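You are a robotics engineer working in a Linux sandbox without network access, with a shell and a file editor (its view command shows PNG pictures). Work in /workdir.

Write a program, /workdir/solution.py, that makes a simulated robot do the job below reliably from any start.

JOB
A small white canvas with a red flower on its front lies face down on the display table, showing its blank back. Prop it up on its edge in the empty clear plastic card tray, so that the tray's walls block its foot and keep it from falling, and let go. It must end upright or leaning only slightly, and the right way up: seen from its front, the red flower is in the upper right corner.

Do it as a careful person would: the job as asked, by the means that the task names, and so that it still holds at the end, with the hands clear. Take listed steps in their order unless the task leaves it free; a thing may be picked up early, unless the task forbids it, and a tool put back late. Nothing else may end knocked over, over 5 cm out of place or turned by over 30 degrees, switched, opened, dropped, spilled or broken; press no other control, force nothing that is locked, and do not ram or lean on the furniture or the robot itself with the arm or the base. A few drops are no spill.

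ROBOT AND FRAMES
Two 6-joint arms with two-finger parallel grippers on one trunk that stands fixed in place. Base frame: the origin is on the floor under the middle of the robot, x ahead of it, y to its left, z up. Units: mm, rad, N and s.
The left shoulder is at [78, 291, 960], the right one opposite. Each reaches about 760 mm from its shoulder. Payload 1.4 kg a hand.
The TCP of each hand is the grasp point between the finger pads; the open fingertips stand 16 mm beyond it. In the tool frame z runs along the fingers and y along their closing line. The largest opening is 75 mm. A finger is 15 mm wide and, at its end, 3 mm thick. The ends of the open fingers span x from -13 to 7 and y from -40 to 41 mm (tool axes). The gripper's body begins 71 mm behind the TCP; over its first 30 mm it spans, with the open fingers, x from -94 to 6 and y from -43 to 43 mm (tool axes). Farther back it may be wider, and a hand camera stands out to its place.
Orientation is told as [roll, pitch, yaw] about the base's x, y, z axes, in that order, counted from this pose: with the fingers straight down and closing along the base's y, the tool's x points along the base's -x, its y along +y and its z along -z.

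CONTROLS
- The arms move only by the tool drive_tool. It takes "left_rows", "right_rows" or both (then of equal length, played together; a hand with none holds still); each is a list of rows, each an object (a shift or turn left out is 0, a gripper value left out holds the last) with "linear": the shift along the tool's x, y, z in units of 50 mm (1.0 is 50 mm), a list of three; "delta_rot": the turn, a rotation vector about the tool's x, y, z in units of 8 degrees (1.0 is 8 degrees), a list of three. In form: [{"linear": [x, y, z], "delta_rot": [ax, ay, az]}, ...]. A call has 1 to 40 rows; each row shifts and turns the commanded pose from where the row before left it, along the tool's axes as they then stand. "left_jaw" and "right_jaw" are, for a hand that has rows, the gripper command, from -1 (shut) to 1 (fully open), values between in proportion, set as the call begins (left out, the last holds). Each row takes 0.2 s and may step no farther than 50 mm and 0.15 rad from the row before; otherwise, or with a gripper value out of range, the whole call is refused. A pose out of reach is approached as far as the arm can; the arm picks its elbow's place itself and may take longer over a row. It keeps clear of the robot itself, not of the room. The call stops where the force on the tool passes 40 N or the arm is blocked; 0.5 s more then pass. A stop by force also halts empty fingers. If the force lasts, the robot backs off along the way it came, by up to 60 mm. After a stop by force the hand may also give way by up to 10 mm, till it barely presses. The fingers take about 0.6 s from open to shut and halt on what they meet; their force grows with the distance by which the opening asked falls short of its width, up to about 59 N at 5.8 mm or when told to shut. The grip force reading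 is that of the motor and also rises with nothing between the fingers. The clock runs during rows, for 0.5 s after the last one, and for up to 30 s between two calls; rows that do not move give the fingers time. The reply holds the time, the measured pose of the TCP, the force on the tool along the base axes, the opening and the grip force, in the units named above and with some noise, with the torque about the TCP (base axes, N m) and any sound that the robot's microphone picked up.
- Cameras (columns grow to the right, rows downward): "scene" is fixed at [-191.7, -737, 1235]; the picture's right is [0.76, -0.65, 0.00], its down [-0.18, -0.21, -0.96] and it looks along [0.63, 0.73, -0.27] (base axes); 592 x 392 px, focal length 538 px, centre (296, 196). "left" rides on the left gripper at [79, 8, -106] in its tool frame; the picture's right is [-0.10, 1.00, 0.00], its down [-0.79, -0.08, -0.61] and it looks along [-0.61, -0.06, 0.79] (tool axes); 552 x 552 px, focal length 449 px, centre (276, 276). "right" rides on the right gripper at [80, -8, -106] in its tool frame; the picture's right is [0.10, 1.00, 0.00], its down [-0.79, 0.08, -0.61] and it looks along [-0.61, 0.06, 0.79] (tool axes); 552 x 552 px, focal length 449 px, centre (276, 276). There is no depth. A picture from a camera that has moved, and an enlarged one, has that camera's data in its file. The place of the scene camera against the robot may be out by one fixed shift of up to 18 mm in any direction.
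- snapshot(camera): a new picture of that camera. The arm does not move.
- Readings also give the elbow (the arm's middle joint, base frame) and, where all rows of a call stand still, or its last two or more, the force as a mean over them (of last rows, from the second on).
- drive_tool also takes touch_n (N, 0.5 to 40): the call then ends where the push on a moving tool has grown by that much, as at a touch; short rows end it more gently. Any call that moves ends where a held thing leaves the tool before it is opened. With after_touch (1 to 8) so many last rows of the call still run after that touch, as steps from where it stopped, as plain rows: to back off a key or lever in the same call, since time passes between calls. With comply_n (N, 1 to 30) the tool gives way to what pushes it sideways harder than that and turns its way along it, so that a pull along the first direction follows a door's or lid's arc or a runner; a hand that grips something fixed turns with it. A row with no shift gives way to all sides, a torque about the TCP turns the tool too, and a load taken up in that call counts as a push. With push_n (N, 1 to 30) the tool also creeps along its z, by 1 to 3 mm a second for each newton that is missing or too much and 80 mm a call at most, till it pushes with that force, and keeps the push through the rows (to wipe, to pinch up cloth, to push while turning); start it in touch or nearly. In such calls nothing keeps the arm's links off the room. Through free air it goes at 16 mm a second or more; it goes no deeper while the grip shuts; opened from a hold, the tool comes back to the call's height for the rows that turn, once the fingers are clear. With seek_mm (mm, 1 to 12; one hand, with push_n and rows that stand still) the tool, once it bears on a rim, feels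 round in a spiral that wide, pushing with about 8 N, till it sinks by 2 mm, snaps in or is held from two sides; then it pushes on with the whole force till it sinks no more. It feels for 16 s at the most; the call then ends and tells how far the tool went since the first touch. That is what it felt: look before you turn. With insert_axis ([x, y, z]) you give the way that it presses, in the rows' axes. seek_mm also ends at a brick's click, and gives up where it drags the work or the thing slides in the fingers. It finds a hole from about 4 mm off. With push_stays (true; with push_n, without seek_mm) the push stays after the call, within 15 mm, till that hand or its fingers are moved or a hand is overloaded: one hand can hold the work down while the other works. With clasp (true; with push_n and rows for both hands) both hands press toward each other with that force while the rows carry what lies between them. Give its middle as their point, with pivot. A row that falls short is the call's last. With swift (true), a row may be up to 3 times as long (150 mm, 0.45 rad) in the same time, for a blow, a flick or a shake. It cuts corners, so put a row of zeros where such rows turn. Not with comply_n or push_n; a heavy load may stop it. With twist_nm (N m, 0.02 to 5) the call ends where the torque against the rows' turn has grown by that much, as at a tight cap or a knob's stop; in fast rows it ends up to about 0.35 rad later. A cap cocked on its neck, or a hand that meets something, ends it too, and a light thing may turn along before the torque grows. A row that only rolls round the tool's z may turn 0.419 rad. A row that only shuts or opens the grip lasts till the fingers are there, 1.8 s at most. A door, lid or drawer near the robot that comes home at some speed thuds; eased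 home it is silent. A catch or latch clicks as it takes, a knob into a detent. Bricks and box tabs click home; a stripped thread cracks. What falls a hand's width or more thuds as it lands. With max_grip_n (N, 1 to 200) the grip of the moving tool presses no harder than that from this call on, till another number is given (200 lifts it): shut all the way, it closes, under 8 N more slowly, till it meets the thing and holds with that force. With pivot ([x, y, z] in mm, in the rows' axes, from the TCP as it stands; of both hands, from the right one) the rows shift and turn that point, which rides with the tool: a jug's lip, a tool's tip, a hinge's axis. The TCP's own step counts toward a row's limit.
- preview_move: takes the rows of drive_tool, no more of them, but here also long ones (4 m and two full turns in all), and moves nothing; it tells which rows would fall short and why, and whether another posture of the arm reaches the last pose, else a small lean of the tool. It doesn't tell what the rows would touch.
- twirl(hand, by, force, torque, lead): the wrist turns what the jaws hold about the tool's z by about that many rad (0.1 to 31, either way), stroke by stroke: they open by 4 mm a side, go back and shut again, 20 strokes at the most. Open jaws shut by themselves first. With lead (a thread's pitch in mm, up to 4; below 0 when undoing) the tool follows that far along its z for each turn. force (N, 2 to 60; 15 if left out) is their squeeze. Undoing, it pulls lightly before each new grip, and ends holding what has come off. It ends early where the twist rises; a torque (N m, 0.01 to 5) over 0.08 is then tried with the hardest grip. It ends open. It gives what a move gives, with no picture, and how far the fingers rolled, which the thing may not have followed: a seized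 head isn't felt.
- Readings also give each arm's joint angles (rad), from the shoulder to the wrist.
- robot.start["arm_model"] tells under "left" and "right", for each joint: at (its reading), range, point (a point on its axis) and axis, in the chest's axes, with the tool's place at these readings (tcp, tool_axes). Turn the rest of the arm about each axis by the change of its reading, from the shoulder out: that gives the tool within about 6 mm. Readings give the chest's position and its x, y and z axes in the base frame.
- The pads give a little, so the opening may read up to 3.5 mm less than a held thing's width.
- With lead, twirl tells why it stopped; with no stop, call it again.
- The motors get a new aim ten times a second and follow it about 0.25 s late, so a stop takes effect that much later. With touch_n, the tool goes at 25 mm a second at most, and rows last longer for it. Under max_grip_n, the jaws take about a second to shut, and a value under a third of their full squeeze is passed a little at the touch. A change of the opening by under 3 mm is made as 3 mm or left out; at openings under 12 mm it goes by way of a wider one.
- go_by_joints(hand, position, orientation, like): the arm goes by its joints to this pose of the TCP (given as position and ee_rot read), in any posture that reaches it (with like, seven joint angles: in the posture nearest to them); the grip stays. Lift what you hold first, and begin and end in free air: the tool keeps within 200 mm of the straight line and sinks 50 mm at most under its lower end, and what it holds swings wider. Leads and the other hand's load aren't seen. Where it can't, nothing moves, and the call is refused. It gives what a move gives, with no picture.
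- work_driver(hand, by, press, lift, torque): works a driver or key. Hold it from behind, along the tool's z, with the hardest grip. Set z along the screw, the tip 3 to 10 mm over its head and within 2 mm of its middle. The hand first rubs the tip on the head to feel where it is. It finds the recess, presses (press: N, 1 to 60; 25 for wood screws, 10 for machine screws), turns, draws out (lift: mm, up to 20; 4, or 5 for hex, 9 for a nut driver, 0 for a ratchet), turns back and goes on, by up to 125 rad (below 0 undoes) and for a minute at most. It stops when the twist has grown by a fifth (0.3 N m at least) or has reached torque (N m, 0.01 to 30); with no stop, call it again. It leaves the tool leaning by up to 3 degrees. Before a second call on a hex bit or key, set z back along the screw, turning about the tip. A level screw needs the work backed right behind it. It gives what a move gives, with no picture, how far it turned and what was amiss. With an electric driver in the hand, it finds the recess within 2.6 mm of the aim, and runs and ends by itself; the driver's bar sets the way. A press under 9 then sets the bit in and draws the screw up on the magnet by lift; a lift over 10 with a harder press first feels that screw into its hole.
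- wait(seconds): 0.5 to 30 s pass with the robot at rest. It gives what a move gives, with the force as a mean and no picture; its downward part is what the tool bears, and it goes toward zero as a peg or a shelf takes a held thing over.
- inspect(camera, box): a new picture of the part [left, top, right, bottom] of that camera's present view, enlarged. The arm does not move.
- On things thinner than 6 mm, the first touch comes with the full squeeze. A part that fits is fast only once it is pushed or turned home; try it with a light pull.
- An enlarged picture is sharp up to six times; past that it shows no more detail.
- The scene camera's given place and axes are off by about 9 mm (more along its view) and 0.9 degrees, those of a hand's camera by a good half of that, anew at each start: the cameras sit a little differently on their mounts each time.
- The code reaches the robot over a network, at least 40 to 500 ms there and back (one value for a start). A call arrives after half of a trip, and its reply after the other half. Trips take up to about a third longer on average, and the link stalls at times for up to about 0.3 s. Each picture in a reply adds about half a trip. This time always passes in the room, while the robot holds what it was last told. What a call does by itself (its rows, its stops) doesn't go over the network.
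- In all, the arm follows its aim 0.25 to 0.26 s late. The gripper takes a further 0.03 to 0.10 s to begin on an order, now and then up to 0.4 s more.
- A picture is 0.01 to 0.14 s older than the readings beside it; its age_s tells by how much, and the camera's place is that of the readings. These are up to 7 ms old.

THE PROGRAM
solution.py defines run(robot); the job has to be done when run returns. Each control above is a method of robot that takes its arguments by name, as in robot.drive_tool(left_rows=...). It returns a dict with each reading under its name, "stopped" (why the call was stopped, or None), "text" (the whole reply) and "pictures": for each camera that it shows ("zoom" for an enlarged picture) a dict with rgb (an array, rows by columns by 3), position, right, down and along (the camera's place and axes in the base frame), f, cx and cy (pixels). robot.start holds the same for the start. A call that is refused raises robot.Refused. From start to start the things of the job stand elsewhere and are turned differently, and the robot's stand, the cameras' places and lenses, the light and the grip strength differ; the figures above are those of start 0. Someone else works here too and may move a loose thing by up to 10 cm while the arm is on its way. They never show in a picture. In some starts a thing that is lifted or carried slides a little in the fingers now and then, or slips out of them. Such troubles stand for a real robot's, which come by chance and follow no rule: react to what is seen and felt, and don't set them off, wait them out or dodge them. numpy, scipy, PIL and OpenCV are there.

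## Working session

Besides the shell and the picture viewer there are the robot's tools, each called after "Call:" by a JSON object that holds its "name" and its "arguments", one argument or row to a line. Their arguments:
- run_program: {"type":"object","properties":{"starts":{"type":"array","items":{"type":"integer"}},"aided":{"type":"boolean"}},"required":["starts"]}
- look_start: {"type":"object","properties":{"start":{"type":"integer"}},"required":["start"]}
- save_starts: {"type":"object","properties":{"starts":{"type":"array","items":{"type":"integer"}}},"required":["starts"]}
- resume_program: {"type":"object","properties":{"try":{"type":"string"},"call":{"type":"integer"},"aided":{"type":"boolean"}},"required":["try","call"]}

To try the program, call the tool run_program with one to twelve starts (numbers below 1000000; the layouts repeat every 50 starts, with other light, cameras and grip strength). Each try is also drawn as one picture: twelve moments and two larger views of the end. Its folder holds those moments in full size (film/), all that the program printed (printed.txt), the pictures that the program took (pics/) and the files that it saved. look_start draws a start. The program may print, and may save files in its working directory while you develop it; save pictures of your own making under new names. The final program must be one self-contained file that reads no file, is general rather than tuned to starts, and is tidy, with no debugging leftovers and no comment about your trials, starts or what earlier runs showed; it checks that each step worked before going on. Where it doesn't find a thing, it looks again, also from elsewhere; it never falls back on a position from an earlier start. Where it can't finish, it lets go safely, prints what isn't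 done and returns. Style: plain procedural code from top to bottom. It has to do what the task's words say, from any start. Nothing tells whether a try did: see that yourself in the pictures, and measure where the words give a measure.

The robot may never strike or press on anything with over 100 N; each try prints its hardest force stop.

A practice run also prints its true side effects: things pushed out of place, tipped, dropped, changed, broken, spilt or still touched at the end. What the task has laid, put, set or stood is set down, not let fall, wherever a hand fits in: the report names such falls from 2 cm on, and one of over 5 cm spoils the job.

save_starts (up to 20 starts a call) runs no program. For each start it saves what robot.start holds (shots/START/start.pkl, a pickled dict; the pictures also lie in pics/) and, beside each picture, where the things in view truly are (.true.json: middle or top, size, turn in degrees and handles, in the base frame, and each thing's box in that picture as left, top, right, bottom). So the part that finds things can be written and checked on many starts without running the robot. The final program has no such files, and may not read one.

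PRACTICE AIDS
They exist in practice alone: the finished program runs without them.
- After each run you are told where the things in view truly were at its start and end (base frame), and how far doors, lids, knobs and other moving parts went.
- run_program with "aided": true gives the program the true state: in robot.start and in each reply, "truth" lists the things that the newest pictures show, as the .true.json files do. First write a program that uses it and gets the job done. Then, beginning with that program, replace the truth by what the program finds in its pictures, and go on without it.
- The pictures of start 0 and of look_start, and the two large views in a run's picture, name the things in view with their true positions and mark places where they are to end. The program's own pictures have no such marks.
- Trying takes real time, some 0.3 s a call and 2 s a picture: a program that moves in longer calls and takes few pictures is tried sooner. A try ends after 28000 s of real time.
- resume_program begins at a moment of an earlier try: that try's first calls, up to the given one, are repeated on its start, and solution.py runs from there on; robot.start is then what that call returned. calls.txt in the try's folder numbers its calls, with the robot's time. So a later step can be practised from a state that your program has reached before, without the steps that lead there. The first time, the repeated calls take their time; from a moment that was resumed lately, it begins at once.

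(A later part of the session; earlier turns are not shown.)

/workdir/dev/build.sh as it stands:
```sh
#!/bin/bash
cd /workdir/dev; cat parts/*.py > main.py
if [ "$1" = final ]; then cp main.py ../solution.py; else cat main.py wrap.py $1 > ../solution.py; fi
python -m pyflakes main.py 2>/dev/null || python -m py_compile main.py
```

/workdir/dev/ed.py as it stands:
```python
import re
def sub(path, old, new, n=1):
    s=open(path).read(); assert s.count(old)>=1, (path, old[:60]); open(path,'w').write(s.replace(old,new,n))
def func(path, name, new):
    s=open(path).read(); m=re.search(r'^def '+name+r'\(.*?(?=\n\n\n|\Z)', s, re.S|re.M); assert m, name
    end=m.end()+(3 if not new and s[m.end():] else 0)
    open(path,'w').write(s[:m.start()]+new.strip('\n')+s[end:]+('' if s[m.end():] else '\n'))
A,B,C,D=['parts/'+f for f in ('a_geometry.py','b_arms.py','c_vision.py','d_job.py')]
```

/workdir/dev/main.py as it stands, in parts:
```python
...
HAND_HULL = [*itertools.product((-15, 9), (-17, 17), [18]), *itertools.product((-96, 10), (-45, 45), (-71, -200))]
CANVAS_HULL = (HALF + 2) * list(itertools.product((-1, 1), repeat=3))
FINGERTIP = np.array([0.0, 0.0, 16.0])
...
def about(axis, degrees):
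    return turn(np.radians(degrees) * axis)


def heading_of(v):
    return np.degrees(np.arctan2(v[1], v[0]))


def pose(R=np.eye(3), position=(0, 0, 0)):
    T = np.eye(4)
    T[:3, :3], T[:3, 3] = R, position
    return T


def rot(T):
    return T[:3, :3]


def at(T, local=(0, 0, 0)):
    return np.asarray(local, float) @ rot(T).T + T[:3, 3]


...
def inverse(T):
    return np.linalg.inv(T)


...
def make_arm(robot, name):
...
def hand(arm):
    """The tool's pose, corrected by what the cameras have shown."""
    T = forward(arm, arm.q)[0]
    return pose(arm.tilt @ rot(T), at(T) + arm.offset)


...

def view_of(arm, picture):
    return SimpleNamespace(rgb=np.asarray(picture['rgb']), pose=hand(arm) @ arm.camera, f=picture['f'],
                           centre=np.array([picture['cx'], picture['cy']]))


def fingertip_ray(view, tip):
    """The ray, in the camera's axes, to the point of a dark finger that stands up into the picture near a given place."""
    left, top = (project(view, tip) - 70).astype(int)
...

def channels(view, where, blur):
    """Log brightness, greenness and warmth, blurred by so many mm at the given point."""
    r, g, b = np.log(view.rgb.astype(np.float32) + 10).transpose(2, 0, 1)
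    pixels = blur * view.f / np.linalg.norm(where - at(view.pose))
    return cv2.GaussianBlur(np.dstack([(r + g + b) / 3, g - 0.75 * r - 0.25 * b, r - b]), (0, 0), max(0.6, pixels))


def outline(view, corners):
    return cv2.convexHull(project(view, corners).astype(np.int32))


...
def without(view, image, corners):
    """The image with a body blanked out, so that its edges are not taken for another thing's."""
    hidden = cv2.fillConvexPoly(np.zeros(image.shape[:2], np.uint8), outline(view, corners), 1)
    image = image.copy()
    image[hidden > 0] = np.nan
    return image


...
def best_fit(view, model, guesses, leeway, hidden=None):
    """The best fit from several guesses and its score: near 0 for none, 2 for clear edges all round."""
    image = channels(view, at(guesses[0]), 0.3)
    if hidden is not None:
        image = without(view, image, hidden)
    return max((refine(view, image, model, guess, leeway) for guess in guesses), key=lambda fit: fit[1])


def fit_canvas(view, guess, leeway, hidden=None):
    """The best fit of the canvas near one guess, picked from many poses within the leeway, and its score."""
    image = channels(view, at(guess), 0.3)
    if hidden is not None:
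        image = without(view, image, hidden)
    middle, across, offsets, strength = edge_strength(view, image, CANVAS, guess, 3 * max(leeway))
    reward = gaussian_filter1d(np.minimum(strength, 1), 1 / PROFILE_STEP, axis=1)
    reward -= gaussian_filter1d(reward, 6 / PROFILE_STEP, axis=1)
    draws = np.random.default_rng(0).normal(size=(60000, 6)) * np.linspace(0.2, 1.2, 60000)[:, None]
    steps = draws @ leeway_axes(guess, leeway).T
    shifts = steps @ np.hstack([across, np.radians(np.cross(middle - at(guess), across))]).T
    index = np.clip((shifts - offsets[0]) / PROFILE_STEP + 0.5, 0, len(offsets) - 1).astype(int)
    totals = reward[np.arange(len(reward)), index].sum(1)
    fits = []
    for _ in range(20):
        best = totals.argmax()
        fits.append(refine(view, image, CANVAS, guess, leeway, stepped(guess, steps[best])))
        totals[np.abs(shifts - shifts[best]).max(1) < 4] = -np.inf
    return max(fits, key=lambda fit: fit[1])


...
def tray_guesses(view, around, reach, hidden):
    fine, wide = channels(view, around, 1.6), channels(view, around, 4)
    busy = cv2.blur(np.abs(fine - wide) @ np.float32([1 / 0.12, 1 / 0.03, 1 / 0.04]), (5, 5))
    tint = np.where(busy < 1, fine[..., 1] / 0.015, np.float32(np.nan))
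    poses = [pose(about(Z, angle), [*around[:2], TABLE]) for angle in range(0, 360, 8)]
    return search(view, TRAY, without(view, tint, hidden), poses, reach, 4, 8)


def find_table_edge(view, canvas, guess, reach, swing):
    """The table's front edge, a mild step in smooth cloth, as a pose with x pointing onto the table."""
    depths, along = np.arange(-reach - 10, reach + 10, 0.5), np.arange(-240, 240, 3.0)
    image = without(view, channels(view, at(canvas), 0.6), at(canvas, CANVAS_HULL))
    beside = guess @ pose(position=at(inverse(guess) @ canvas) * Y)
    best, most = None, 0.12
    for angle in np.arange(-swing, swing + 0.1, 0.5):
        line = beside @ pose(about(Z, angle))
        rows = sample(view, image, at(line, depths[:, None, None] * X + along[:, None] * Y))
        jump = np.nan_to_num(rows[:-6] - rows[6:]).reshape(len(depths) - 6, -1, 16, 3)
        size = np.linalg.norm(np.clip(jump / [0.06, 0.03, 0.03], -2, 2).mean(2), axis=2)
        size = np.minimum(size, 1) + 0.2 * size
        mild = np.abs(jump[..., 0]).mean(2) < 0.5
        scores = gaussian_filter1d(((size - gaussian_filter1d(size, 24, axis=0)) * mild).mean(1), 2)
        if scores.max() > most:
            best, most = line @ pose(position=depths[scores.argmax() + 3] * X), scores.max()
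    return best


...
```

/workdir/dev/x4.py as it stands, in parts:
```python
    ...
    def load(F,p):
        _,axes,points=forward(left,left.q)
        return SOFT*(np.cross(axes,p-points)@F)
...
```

```bash
cd /workdir/dev; cat > /tmp/e1.py <<'E'
import sys; sys.path.insert(0,'/workdir/dev')
from ed import *
sub(A,"CANVAS_HULL =","""FINGER_HULL = np.array([*itertools.product((-6, 8), (36, 43), [18]), *itertools.product((-62, 8), (36, 66), [-71])])
OPEN_HAND_HULLS = FINGER_HULL, FINGER_HULL * [1, -1, 1], [*itertools.product((-96, 10), (-60, 60), (-69, -90))]
CANVAS_HULL =""")
func(C,'view_of','''def view_of(arm, picture):
    """A picture from a hand's camera, with the outlines of what that hand hides in it."""
    view = SimpleNamespace(rgb=np.asarray(picture['rgb']), pose=hand(arm) @ arm.camera, f=picture['f'],
                           centre=np.array([picture['cx'], picture['cy']]))
    view.blind = [outline(view, at(hand(arm), hull)) for hull in OPEN_HAND_HULLS]
    return view
''')
func(C,'channels','''def channels(view, where, blur, hidden=None):
    """Log brightness, greenness and warmth, blurred by so many mm at a point; blank on the hand and a hidden body."""
    r, g, b = np.log(view.rgb.astype(np.float32) + 10).transpose(2, 0, 1)
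    pixels = blur * view.f / np.linalg.norm(where - at(view.pose))
    image = cv2.GaussianBlur(np.dstack([(r + g + b) / 3, g - 0.75 * r - 0.25 * b, r - b]), (0, 0), max(0.6, pixels))
    for shape in view.blind + ([] if hidden is None else [outline(view, hidden)]):
        image[cv2.fillConvexPoly(np.zeros(r.shape, np.uint8), shape, 1) > 0] = np.nan
    return image
''')
func(C,'without','')
sub(C,"""    image = channels(view, at(guesses[0]), 0.3)
    if hidden is not None:
        image = without(view, image, hidden)
""","""    image = channels(view, at(guesses[0]), 0.3, hidden)
""")
sub(C,"""    image = channels(view, at(guess), 0.3)
    if hidden is not None:
        image = without(view, image, hidden)
""","""    image = channels(view, at(guess), 0.3, hidden)
""")
sub(C,"channels(view, around, 1.6), channels","channels(view, around, 1.6, hidden), channels")
sub(C,"cv2.blur(np.abs(fine - wide) @ np.float32([1 / 0.12, 1 / 0.03, 1 / 0.04]), (5, 5))","cv2.GaussianBlur(np.abs(fine - wide) @ np.float32([1 / 0.12, 1 / 0.03, 1 / 0.04]), (5, 5), 3)")
sub(C,"without(view, tint, hidden)","tint")
sub(C,"without(view, channels(view, at(canvas), 0.6), at(canvas, CANVAS_HULL))","channels(view, at(canvas), 0.6, at(canvas, CANVAS_HULL))")
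E
python /tmp/e1.py; ./build.sh; grep -n "without" main.py; cat > k6.py <<'E'
# build set of whole views with true tray poses
import sys,pickle,glob,json,os
from main import *
from PIL import Image
st=pickle.load(open('/workdir/shots/1/start.pkl','rb'))
cases=[]; seen=set()
for d in sorted(glob.glob('/workdir/runs/0[2-4]*_start*'),reverse=True):
    s=int(d.split('start')[1])
    if not os.path.exists(d+'/log.pkl'): continue
    try: L=pickle.load(open(d+'/log.pkl','rb'))
    except Exception: continue
    t=open(d+'/trace.txt').read().split('\n')
    cam={e[1]:e[2]['camera'] for e in L if e[0]=='pic'}
    arms={}
    for name in ('left','right'):
        p=json.load(open(f'{d}/pics/000_{name}.json')); p['rgb']=np.array(Image.open(f'{d}/pics/000_{name}.png').convert('RGB'))
        S=dict(st); S['pictures']=dict(st['pictures']); q=dict(st['pictures'][name]); q.update(rgb=p['rgb'],f=p['f'],cx=p['cx'],cy=p['cy']); S['pictures'][name]=q
        arms[name]=make_arm(SimpleNamespace(start=S),name)
    lastC=None; k=0
    for e in L:
        if e[0]!='fit' or len(e)<10: continue
        if e[2]=='C' and e[4][1]>1.5: lastC=e
        if e[2]=='T' and e[3].f<600 and 'T' in e[6] and 'C' in e[6] and lastC is not None and e[8] is not None:
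            T=e[6]['T']; C=e[6]['C']; v=e[3]; arm=arms[cam[e[1]]]
            est=e[8].mean(0); dyaw=(heading_of(rot(lastC[4][0])[:,0])-C['yaw']+45)%90-45
            tp=np.array((T.get('centre') or T['top'])[:2]+[740.]); rel=about(Z,dyaw)@(tp-C['centre'])
            true=pose(about(Z,T['yaw']+dyaw),[*(est+rel)[:2],740])
            if np.linalg.norm(rel[:2])<60 and est[2]<830: continue
            kind='survey' if at(v.pose)[1]<200 or np.degrees(np.arcsin(-v.pose[2,2]))>45 else 'watch'
            if np.degrees(np.arcsin(-v.pose[2,2]))>45: kind='survey'
            key=(s,kind,tuple((at(v.pose)/40).round()),est[2]>830)
            if key in seen: continue
            seen.add(key)
            H=v.pose@inverse(arm.camera); v.blind=[outline(v,at(H,h)) for h in OPEN_HAND_HULLS]
            cases.append(dict(name=d.split('/')[-1],n=e[1],view=v,hidden=e[8],true=true,kind=kind,old=e[4]))
pickle.dump(cases,open('/tmp/whole.pkl','wb'))
from collections import Counter
print(len(cases),Counter(c['kind'] for c in cases),len({c['name'].split('start')[1] for c in cases}))
E
python k6.py
```

```text
386:    """The model's outline in a view, with or without its inner edges, and the way across each piece."""
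152 Counter({'watch': 84, 'survey': 68}) 49
```

```bash
cd /workdir/dev; ls; wc -l parts/*; cat build.sh; cat parts/a_geometry.py
```

```text
__pycache__
aik.py
base.py
build.sh
cross.py
cross2.py
cross3.py
data.py
dr.py
e1.py
e2.py
e3.py
e4.py
e5.py
e6.py
e7.py
ed.py
f2.py
feas.py
h1.py
h2.py
h3.py
j1.py
k1.py
k2.py
k3.py
k4.py
k5.py
k6.py
kin.py
lays.py
m1.py
m2.py
main.py
mont.py
parts
parts_v2
parts_v3
parts_v4
parts_v5hook
plan.py
plan2.py
r1.py
r2.py
rel.py
show.py
summ.py
t1.py
t2.py
t3.py
t4.py
t5.py
t6.py
t7.py
t8.py
t9.py
tr.sh
v1.py
v2.py
v3.py
v4.py
v5.py
vis.py
wrap.py
x1.py
x2.py
x3.py
x4.py
x5.py
x6.py
x7.py
x8.py
x9.py
  135 parts/a_geometry.py
  145 parts/b_arms.py
  272 parts/c_vision.py
  594 parts/d_job.py
 1146 total
#!/bin/bash
cd /workdir/dev; cat parts/*.py > main.py
if [ "$1" = final ]; then cp main.py ../solution.py; else cat main.py wrap.py $1 > ../solution.py; fi
python -m pyflakes main.py 2>/dev/null || python -m py_compile main.py
"""Stand the face-down flower canvas upright in the clear card tray.

The left hand draws the canvas part way over the table's edge and then watches with its camera.
The right hand takes the canvas by its faces, stands it up, takes it again from above and sets it
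into the tray. Lengths are in mm. A pose is a 4 x 4 matrix. The canvas's axes are x along its
width, y out of its front and z to the top of the picture; the tray's are x along it and y
toward its tall wall.
"""
import itertools
from types import SimpleNamespace

import cv2
import numpy as np
from scipy.ndimage import gaussian_filter1d
from scipy.spatial.transform import Rotation

X, Y, Z = np.eye(3)
TABLE = 740.0
HALF = np.array([54.0, 12.5, 61.0])
CANVAS_BOXES = [[(-53.7, -12.3, -60.7), (53.7, 9.3, 60.7)]]
FLOWER_ANGLE = -15.0
TRAY_FLOOR = 2.5
OVER_WALL = 115.0
TRAY_BOXES = [[(-59.1, -30.2, 1.3), (59.1, 30.2, 1.3)],
              [(-59.1, 29.7, 2), (59.1, 29.7, 89.5)],
              [(-59.1, -29.7, 2), (59.1, -29.7, 21.5)],
              [(-58.6, -28.3, 2), (-58.6, 28.3, 59.7)],
              [(58.6, -28.3, 2), (58.6, 28.3, 59.7)]]
TIP_ANGLE = 12.0
OVER_EDGE = 20.0
HAND_HULL = [*itertools.product((-15, 9), (-17, 17), [18]), *itertools.product((-96, 10), (-45, 45), (-71, -200))]
FINGER_HULL = np.array([*itertools.product((-6, 8), (36, 43), [18]), *itertools.product((-62, 8), (36, 66), [-71])])
OPEN_HAND_HULLS = FINGER_HULL, FINGER_HULL * [1, -1, 1], [*itertools.product((-96, 10), (-60, 60), (-69, -90))]
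CANVAS_HULL = (HALF + 2) * list(itertools.product((-1, 1), repeat=3))
FINGERTIP = np.array([0.0, 0.0, 16.0])
JOINTS = [0, 1, 3, 4, 5, 6]
JOINT_LAG = np.array([3.3, 13, 7.5, 7, 4.5, 4.5]) / 1000
JOINT_GIVE = np.array([10, 10, 10, 54, 54, 54]) / 1e6
LOAD_SAG = np.array([0, -6, -4, -13, 0, 0]) / 1000
PROFILE_STEP = 0.35


class Setback(Exception):
    """A step did not work out; the job goes on from a fresh look."""


class Slide(Setback):
    """The canvas has slid far in the fingers."""


# Geometry

def unit(v):
    return v / (np.linalg.norm(v, axis=-1, keepdims=True) + 1e-12)


def turn(vector):
    return cv2.Rodrigues(np.asarray(vector, float))[0]


def turn_of(R):
    return Rotation.from_matrix(R).as_rotvec()


def about(axis, degrees):
    return turn(np.radians(degrees) * axis)


def heading_of(v):
    return np.degrees(np.arctan2(v[1], v[0]))


def pose(R=np.eye(3), position=(0, 0, 0)):
    T = np.eye(4)
    T[:3, :3], T[:3, 3] = R, position
    return T


def rot(T):
    return T[:3, :3]


def at(T, local=(0, 0, 0)):
    return np.asarray(local, float) @ rot(T).T + T[:3, 3]


def moved(T, shift):
    return pose(rot(T), at(T) + shift)


def inverse(T):
    return np.linalg.inv(T)


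def between(A, B, share):
    R = turn(share * turn_of(rot(B) @ rot(A).T)) @ rot(A)
    return pose(R, at(A) + share * (at(B) - at(A)))


def apart(A, B):
    """Distance in mm and angle in degrees between two poses."""
    return np.linalg.norm(at(A) - at(B)), np.degrees(np.linalg.norm(turn_of(rot(A) @ rot(B).T)))


def close(A, B, mm, degrees):
    distance, angle = apart(A, B)
    return distance <= mm and angle <= degrees


def pointing(heading, dip):
    """Tool axes with the fingers along a heading, dipped below level, closing sideways."""
    return about(Z, heading) @ about(Y, 90 + dip)


def height(canvas):
    """How far the canvas's lowest corner is above the table."""
    return at(canvas)[2] - np.abs(rot(canvas)[2]) @ HALF - TABLE


def at_height(canvas, clearance):
    return moved(canvas, (clearance - height(canvas)) * Z)


def lies(canvas):
    return abs(canvas[2, 1]) > 0.7


def at_rest(canvas):
    """The canvas set squarely on the table on the face that is most nearly down."""
    up = rot(canvas)[:, np.abs(rot(canvas)[2]).argmax()]
    axis = np.cross(up * np.sign(up[2]), Z)
    R = turn(unit(axis) * np.arcsin(np.linalg.norm(axis))) @ rot(canvas)
    return at_height(pose(R, at(canvas)), 0)
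```

```bash
cd /workdir/dev; cat parts/b_arms.py
```

```text
# Arms

def make_arm(robot, name):
    start = robot.start
    model = {key: np.array(value, float) for key, value in start['arm_model'][name].items()}
    arm = SimpleNamespace(
        robot=robot, name=name, chest=pose(np.array(start['chest axes']).T, start['chest position']),
        axes=unit(model['axis'][JOINTS]), points=model['point'][JOINTS], home=model['at'][JOINTS],
        limits=model['range'][JOINTS].T, tool=pose(model['tool_axes'].T, model['tcp']),
        sag=np.zeros(6), lean=np.zeros(6), tilt=np.eye(3), offset=np.zeros(3), grip=None)
    upper, fore = unit(np.diff(arm.points[1:4], axis=0))
    arm.straight = arm.home[2] - np.arccos(upper @ fore)
    take_readings(arm, start)
    arm.aim = arm.q.copy()
    arm.lens = start['pictures'][name]
    arm.camera = inverse(forward(arm, arm.q)[0]) @ camera_pose(arm.lens)
    seat_camera(arm)
    return arm


def take_readings(arm, reply):
    arm.q = np.array(reply[arm.name + '_joint angles'], float)[JOINTS]
    arm.width = reply[arm.name + '_width']


def forward(arm, q):
    """The tool's pose by the motors at the joint angles q, and the joints' axes and places."""
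    R, t = rot(arm.chest), at(arm.chest)
    axes, points = [], []
    for axis, point, change in zip(arm.axes, arm.points, q - arm.home):
        axes.append(R @ axis)
        points.append(R @ point + t)
        R = R @ turn(axis * change)
        t = points[-1] - R @ point
    return pose(R, t) @ arm.tool, np.array(axes), np.array(points)


def hand(arm):
    """The tool's pose, corrected by what the cameras have shown."""
    T = forward(arm, arm.q)[0]
    return pose(arm.tilt @ rot(T), at(T) + arm.offset)


def correct(arm, true_hand):
    T = forward(arm, arm.q)[0]
    arm.tilt, arm.offset = rot(true_hand) @ rot(T).T, at(true_hand) - at(T)


def solve(arm, goal):
    """Joint angles for a tool pose, and the degrees to spare there (negative if out of reach)."""
    R, position = arm.tilt.T @ rot(goal), at(goal) - arm.offset
    lowest, highest = arm.limits.copy()
    lowest[2] = arm.straight + 0.2
    answers = []
    for q in (np.array([0.5, 1.0, 1.3, 0.0, 1.57, 0.0]), arm.q):
        for _ in range(40):
            T, axes, points = forward(arm, q)
            error = np.r_[(position - at(T)) / 200, turn_of(R @ rot(T).T)]
            J = np.hstack([np.cross(axes, at(T) - points) / 200, axes])
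            step = np.linalg.solve(J @ J.T + 1e-3 * np.eye(6), J @ error)
            before, q = q, np.clip(q + step * min(1, 0.4 / (np.abs(step).max() + 1e-9)), lowest, highest)
            if np.abs(q - before).max() < 1e-4:
                break
        spare = np.minimum(q - lowest, highest - q) * [1, 1, 0.4, 1, 1, 1]
        answers.append((q, np.degrees(spare.min() - np.linalg.norm(error))))
        if answers[-1][1] > -10:
            break
    return max(answers, key=lambda answer: answer[1])


def easiest(arm, options, poses_of, wanted=5):
    """The first option whose poses all leave the joints room, or else the best one in reach."""
    best, most = None, 0
    for option in options:
        spare = 90
        for goal in poses_of(option):
            spare = min(spare, solve(arm, goal)[1])
            if spare <= most:
                break
        if spare >= wanted:
            return option
        if spare > most:
            best, most = option, spare
    if best is None:
        raise Setback(f'the work is out of reach of the {arm.name} arm')
    return best


def drive(arm, rows, jaw=None, **limits):
    if jaw is not None:
        limits[arm.name + '_jaw'] = jaw
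    for first in range(0, len(rows), 40):
        reply = arm.robot.drive_tool(**{arm.name + '_rows': rows[first:first + 40]}, **limits)
        take_readings(arm, reply)
        if reply['stopped'] or 'out of reach' in reply['text']:
            arm.aim, arm.lean = arm.q.copy(), np.zeros(6)
            raise Setback(reply['stopped'] or f'the {arm.name} arm fell short')


def open_to(arm, width, **limits):
    drive(arm, [{}] * 2, jaw=width / 37.5 - 1, **limits)


def rows_to(arm, aim, pace):
    """Rows that take the commanded joint angles straight to a new aim."""
    aim, count = np.clip(aim, *(arm.limits + [[0.01], [-0.01]])), 1
    while True:
        path = [forward(arm, angles)[0] for angles in np.linspace(arm.aim, aim, count + 1)]
        steps = [inverse(A) @ B for A, B in zip(path, path[1:])]
        if all(close(step, pose(), pace, min(0.3 * pace, 8)) for step in steps):
            break
        count += 1 + count // 4
    arm.aim = aim
    return [{'linear': (at(step) / 50).tolist(), 'delta_rot': (turn_of(rot(step)) / np.radians(8)).tolist()}
            for step in steps if not close(step, pose(), 0.01, 0.01)]


def go(arm, *goals, pace=25, free=True, push=(0, 0, 0)):
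    """Move through tool poses, aiming each soft joint past its goal by its friction, its sag and any push in N."""
    answers = [solve(arm, goal) for goal in goals]
    if min(spare for _, spare in answers) < -3:
        raise Setback(f'a pose is out of reach of the {arm.name} arm')
    T, axes, points = forward(arm, arm.q)
    lean = JOINT_GIVE * (np.cross(axes, at(T, FINGERTIP) - points) @ push)
    sag = arm.sag + (0 if arm.grip is None else LOAD_SAG)
    rows, q = [], arm.q
    for wanted, _ in answers:
        way = np.sign(wanted - q) * (np.abs(wanted - q) > 0.2 * JOINT_LAG)
        taut = np.where(way, q + sag + way * JOINT_LAG, arm.aim - arm.lean) + lean
        rows += rows_to(arm, taut, 25) + rows_to(arm, taut + wanted - q, pace)
        q, arm.lean = wanted, lean
    drive(arm, rows + [{}])
    if free:
        arm.sag = np.clip(arm.sag + 0.3 * np.abs(way) * (q - arm.q), -0.03, 0.03)


def settle(arm, *goals, pace=25, within=3.0):
    """Move, then repeat the last pose till the readings agree with it."""
    go(arm, *goals, pace=pace)
    for _ in range(4):
        if close(hand(arm), goals[-1], within, 1.2):
            break
        go(arm, goals[-1], pace=pace)
```

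```bash
cd /workdir/dev; cat parts/c_vision.py
```

```text
# Pictures

def camera_pose(picture):
    return pose(np.array([picture['right'], picture['down'], picture['along']]).T, picture['position'])


def view_of(arm, picture):
    """A picture from a hand's camera, with the outlines of what that hand hides in it."""
    view = SimpleNamespace(rgb=np.asarray(picture['rgb']), pose=hand(arm) @ arm.camera, f=picture['f'],
                           centre=np.array([picture['cx'], picture['cy']]))
    view.blind = [outline(view, at(hand(arm), hull)) for hull in OPEN_HAND_HULLS]
    return view


def fingertip_ray(view, tip):
    """The ray, in the camera's axes, to the point of a dark finger that stands up into the picture near a given place."""
    left, top = (project(view, tip) - 70).astype(int)
    window = cv2.GaussianBlur(view.rgb[top:top + 140, left:left + 140].mean(2), (0, 0), 1)
    dark = window < 0.75 * np.median(window[:50])
    labels = cv2.connectedComponents(dark.astype(np.uint8))[1]
    rows, columns = np.nonzero(labels == np.bincount(labels[-1], dark[-1]).argmax())
    point = left + columns[rows < rows.min() + 4].mean() + 0.5, top + rows.min()
    return unit(np.r_[point - view.centre, view.f])


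def seat_camera(arm):
    """Correct the camera's place on the hand by where it shows the two open fingertips."""
    view, tips = view_of(arm, arm.lens), np.array([[6, -39.4, 15], [6, 39.4, 15]])
    rays = [rot(arm.camera) @ fingertip_ray(view, tip) for tip in at(hand(arm), tips)]
    across = np.array([np.eye(3) - np.outer(ray, ray) for ray in rays])
    place = np.linalg.solve(across.sum(0), np.einsum('kij,kj->i', across, tips))
    if np.linalg.norm(place - at(arm.camera)) < 28 and np.abs(across[0] @ (place - tips[0])).max() < 2:
        arm.camera = pose(rot(arm.camera), place)


def look(arm):
    return view_of(arm, arm.robot.snapshot(camera=arm.name)['pictures'][arm.name])


def look_closely(arm, target, radius):
    """An enlarged picture of what lies within a radius of a point."""
    whole = view_of(arm, arm.lens)
    size = len(whole.rgb)
    half = min(whole.f * radius / np.linalg.norm(target - at(whole.pose)), size / 2)
    middle = np.clip(project(whole, target), half, size - half)
    box = np.round(np.r_[middle - half, middle + half]).astype(int).tolist()
    return view_of(arm, arm.robot.inspect(camera=arm.name, box=box)['pictures']['zoom'])


def viewpoint(arm, target, distance, heading, down, off_axis):
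    """The tool pose from which its camera sees a target some degrees off its axis, clear of the fingers."""
    ray = pointing(heading, down)[:, 2]
    R = pointing(heading, down + np.degrees(np.arccos(arm.camera[2, 2])) - off_axis)
    return pose(R, target - distance * ray - R @ at(arm.camera))


def project(view, points):
    local = (points - at(view.pose)) @ rot(view.pose)
    return view.centre + view.f * local[..., :2] / np.maximum(local[..., 2:], 1.0)


def sample(view, image, points):
    pixels = (project(view, points) - 0.5).reshape(len(points), -1, 2).astype(np.float32)
    values = cv2.remap(image, pixels, None, cv2.INTER_LINEAR, borderMode=cv2.BORDER_CONSTANT, borderValue=[np.nan] * 4)
    return values.reshape(points.shape[:-1] + image.shape[2:])


def channels(view, where, blur, hidden=None):
    """Log brightness, greenness and warmth, blurred by so many mm at a point; blank on the hand and a hidden body."""
    r, g, b = np.log(view.rgb.astype(np.float32) + 10).transpose(2, 0, 1)
    pixels = blur * view.f / np.linalg.norm(where - at(view.pose))
    image = cv2.GaussianBlur(np.dstack([(r + g + b) / 3, g - 0.75 * r - 0.25 * b, r - b]), (0, 0), max(0.6, pixels))
    for shape in view.blind + ([] if hidden is None else [outline(view, hidden)]):
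        image[cv2.fillConvexPoly(np.zeros(r.shape, np.uint8), shape, 1) > 0] = np.nan
    return image


def outline(view, corners):
    return cv2.convexHull(project(view, corners).astype(np.int32))


def hides(view, corners, point):
    return cv2.pointPolygonTest(outline(view, corners), project(view, point).tolist(), False) > 0


def edge_pieces(boxes, length):
    """The edges of boxes cut into pieces: middle, half of the piece, and the two faces' normals."""
    pieces = []
    for (low, high), k in itertools.product(np.array(boxes, float), range(3)):
        i, j = (k + 1) % 3, (k + 2) % 3
        count = round((high[k] - low[k]) / length)
        axes = np.eye(3)
        for side_i, side_j, n in itertools.product((-1, 1), (-1, 1), range(count)):
            where = np.zeros(3)
            where[[i, j, k]] = (side_i + 1) / 2, (side_j + 1) / 2, (n + 0.5) / count
            pieces.append([low + where * (high - low), axes[k] * (high[k] - low[k]) / count / 2,
                           side_i * axes[i], side_j * axes[j]])
    return np.array(pieces)


CANVAS = edge_pieces(CANVAS_BOXES, 16)
TRAY = np.array([piece for piece in edge_pieces(TRAY_BOXES, 20) if piece[0, 2] != 2])


def seen_pieces(view, model, T, inner):
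    """The model's outline in a view, with or without its inner edges, and the way across each piece."""
    middle, half, first, second = (model @ rot(T).T).transpose(1, 0, 2)
    middle = middle + at(T)
    ray = unit(middle - at(view.pose))
    facing = ((first * ray).sum(1) < 0).astype(int) + ((second * ray).sum(1) < 0)
    across = np.cross(half, ray)
    keep = (facing >= 1 if inner else facing == 1) & (np.linalg.norm(across, axis=1) > 2)
    across = unit(across) * np.sign((across * (first + second)).sum(1))[:, None]
    return middle[keep], half[keep], across[keep]


def search(view, model, feature, poses, reach, gap, count):
    """Slide poses over the table; give those whose outlines have most of the feature inside and least outside."""
    steps = np.arange(-reach, reach + 1, 5.0)
    shifts = np.stack(np.meshgrid(steps, steps, [0.0]), -1).reshape(-1, 3)
    scores = []
    for T in poses:
        middle, _, across = seen_pieces(view, model, T, False)
        points = shifts[:, None] + middle
        contrast = sample(view, feature, points - gap * across) - sample(view, feature, points + gap * across)
        scores.append(np.nan_to_num(np.clip(contrast, -1, 1)).mean(1))
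    scores, found = np.array(scores), []
    for _ in range(count):
        k, i = np.unravel_index(scores.argmax(), scores.shape)
        found.append(moved(poses[k], shifts[i]))
        alike = [apart(T, poses[k])[1] < 20 for T in poses]
        scores[np.ix_(alike, np.linalg.norm(shifts - shifts[i], axis=1) < 15)] = -1
    return found


def edge_strength(view, image, model, T, reach):
    """How much of an edge the picture shows at each offset across each piece of the model."""
    middle, half, across = seen_pieces(view, model, T, model is CANVAS)
    count = round(reach / PROFILE_STEP) + 1
    offsets = np.arange(-count, count + 1) * PROFILE_STEP
    points = (middle[:, None, None] + offsets[:, None, None] * across[:, None, None]
              + np.linspace(-0.9, 0.9, 24)[:, None] * half[:, None, None])
    profile = sample(view, image, points).mean(2)
    slope = np.nan_to_num(profile[:, :-2] - profile[:, 2:])
    if model is CANVAS:
        strength = np.linalg.norm(slope, axis=2) / 0.06
    else:
        energy = np.minimum((slope[..., 0] / 0.01) ** 2, 40) + np.clip(slope[..., 1] / 0.003, 0, 3) ** 2
        strength = np.sqrt(gaussian_filter1d(energy, 1 / PROFILE_STEP, axis=1, mode='nearest')) / 4
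    return middle, across, offsets[1:-1], strength


def stepped(T, step):
    return pose(turn(np.radians(step[3:])) @ rot(T), at(T) + step[:3])


def leeway_axes(guess, leeway):
    """A leeway, told in mm and then degrees (along the guess, across it, up), as six steps in the base's axes."""
    return np.kron(np.eye(2), about(Z, heading_of(rot(guess)[:, 0]))) * leeway


def refine(view, image, model, guess, leeway, start=None):
    """Fit the model's edges to the picture's within a leeway of a guess; from a start, if one is known more closely."""
    axes = leeway_axes(guess, leeway)
    T, prior = guess if start is None else start, inverse(axes @ axes.T)
    for spread in (4, 4, 2.5, 1.5, 1, 0.7, 0.7)[0 if start is None else 2:]:
        middle, across, offsets, strength = edge_strength(view, image, model, T, 3 * spread + 3)
        before, after = np.roll(strength, 1, 1), np.roll(strength, -1, 1)
        peaks = (strength >= before) * (strength > after) * np.minimum(strength, 1) ** 2
        peaks[:, [0, -1]] = 0
        curve = np.minimum(before - 2 * strength + after, -1e-6)
        places = offsets + PROFILE_STEP * np.clip(0.5 * (before - after) / curve, -0.5, 0.5)
        J = np.hstack([across, np.radians(np.cross(middle - at(T), across))])
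        drift = np.r_[at(T) - at(guess), np.degrees(turn_of(rot(T) @ rot(guess).T))]
        step = np.zeros(6)
        for _ in range(6):
            near = peaks * np.exp(-0.5 * ((places - (J @ step)[:, None]) / spread) ** 2)
            total = near.sum(1)
            weight = total / (total + 0.15) / spread ** 2
            aim = (near * places).sum(1) / (total + 1e-9)
            step = np.linalg.solve((J.T * weight) @ J + prior, J.T @ (weight * aim) - prior @ drift)
        T = stepped(T, step)
    _, _, offsets, strength = edge_strength(view, image, model, T, 8)
    on_edge = np.abs(offsets) < 0.8
    energy = strength ** 2 + 0.003
    contrast = energy[:, on_edge].mean(1) / np.quantile(energy, 0.6, axis=1)
    clearness = np.log(0.3 + 0.7 * contrast).clip(max=2)[strength[:, on_edge].any(1)]
    return T, clearness.sum() / max(len(clearness), 0.6 * len(strength)) - 0.01 * drift @ prior @ drift


def best_fit(view, model, guesses, leeway, hidden=None):
    """The best fit from several guesses and its score: near 0 for none, 2 for clear edges all round."""
    image = channels(view, at(guesses[0]), 0.3, hidden)
    return max((refine(view, image, model, guess, leeway) for guess in guesses), key=lambda fit: fit[1])


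def fit_canvas(view, guess, leeway, hidden=None):
    """The best fit of the canvas near one guess, picked from many poses within the leeway, and its score."""
    image = channels(view, at(guess), 0.3, hidden)
    middle, across, offsets, strength = edge_strength(view, image, CANVAS, guess, 3 * max(leeway))
    reward = gaussian_filter1d(np.minimum(strength, 1), 1 / PROFILE_STEP, axis=1)
    reward -= gaussian_filter1d(reward, 6 / PROFILE_STEP, axis=1)
    draws = np.random.default_rng(0).normal(size=(60000, 6)) * np.linspace(0.2, 1.2, 60000)[:, None]
    steps = draws @ leeway_axes(guess, leeway).T
    shifts = steps @ np.hstack([across, np.radians(np.cross(middle - at(guess), across))]).T
    index = np.clip((shifts - offsets[0]) / PROFILE_STEP + 0.5, 0, len(offsets) - 1).astype(int)
    totals = reward[np.arange(len(reward)), index].sum(1)
    fits = []
    for _ in range(20):
        best = totals.argmax()
        fits.append(refine(view, image, CANVAS, guess, leeway, stepped(guess, steps[best])))
        totals[np.abs(shifts - shifts[best]).max(1) < 4] = -np.inf
    return max(fits, key=lambda fit: fit[1])


def find_canvas(view, around, reach, lying):
    """The best fit of a canvas that lies, or stands, within reach of a point, and its score."""
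    image = channels(view, around, 2.8)
    pale = (image[..., 0] + 0.5 * image[..., 2]) / 0.25
    poses = [at_rest(pose(about(Z, angle) @ about(X, -90 * lying), around)) for angle in range(-88, 90, 8)]
    guesses = search(view, CANVAS, pale, poses, reach, 7, 6)
    if lying:
        guesses += [guess @ pose(about(Y, 90)) for guess in guesses]
    return best_fit(view, CANVAS, guesses, [50, 50, 25, 4, 4, 30])


def tray_guesses(view, around, reach, hidden):
    fine, wide = channels(view, around, 1.6, hidden), channels(view, around, 4)
    busy = cv2.GaussianBlur(np.abs(fine - wide) @ np.float32([1 / 0.12, 1 / 0.03, 1 / 0.04]), (5, 5), 3)
    tint = np.where(busy < 1, fine[..., 1] / 0.015, np.float32(np.nan))
    poses = [pose(about(Z, angle), [*around[:2], TABLE]) for angle in range(0, 360, 8)]
    return search(view, TRAY, tint, poses, reach, 4, 8)


def find_table_edge(view, canvas, guess, reach, swing):
    """The table's front edge, a mild step in smooth cloth, as a pose with x pointing onto the table."""
    depths, along = np.arange(-reach - 10, reach + 10, 0.5), np.arange(-240, 240, 3.0)
    image = channels(view, at(canvas), 0.6, at(canvas, CANVAS_HULL))
    beside = guess @ pose(position=at(inverse(guess) @ canvas) * Y)
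    best, most = None, 0.12
    for angle in np.arange(-swing, swing + 0.1, 0.5):
        line = beside @ pose(about(Z, angle))
        rows = sample(view, image, at(line, depths[:, None, None] * X + along[:, None] * Y))
        jump = np.nan_to_num(rows[:-6] - rows[6:]).reshape(len(depths) - 6, -1, 16, 3)
        size = np.linalg.norm(np.clip(jump / [0.06, 0.03, 0.03], -2, 2).mean(2), axis=2)
        size = np.minimum(size, 1) + 0.2 * size
        mild = np.abs(jump[..., 0]).mean(2) < 0.5
        scores = gaussian_filter1d(((size - gaussian_filter1d(size, 24, axis=0)) * mild).mean(1), 2)
        if scores.max() > most:
            best, most = line @ pose(position=depths[scores.argmax() + 3] * X), scores.max()
    return best


def by_flower(view, canvas):
    """The canvas's pose as the red flower shows it; None if the face toward the camera has no flower."""
    if rot(canvas)[:, 1] @ (at(view.pose) - at(canvas)) < 0:
        canvas = canvas @ pose(about(Z, 180))
    x, z = np.meshgrid(np.arange(-50, 51, 2.0), np.arange(-56, 57, 2.0))
    points = np.dstack([x, np.full(x.shape, HALF[1]), z])
    colours = sample(view, channels(view, at(canvas), 1.0), at(canvas, points))
    colours -= np.nanmedian(colours, axis=(0, 1))
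    red = (colours[..., 1] < -0.3) & (colours[..., 2] > 0.4)
    if red.mean() < 0.04:
        return None
    angle = np.degrees(np.arctan2(x[red].mean(), z[red].mean())) - FLOWER_ANGLE
    return canvas @ pose(about(Y, 90 * round(angle / 90)))


def alike(canvas, model):
    """Of the four poses in which the canvas has the same outline, the one nearest to a given one."""
    poses = [canvas] + [canvas @ pose(about(axis, 180)) for axis in (X, Y, Z)]
    return min(poses, key=lambda T: apart(T, model)[1])
```

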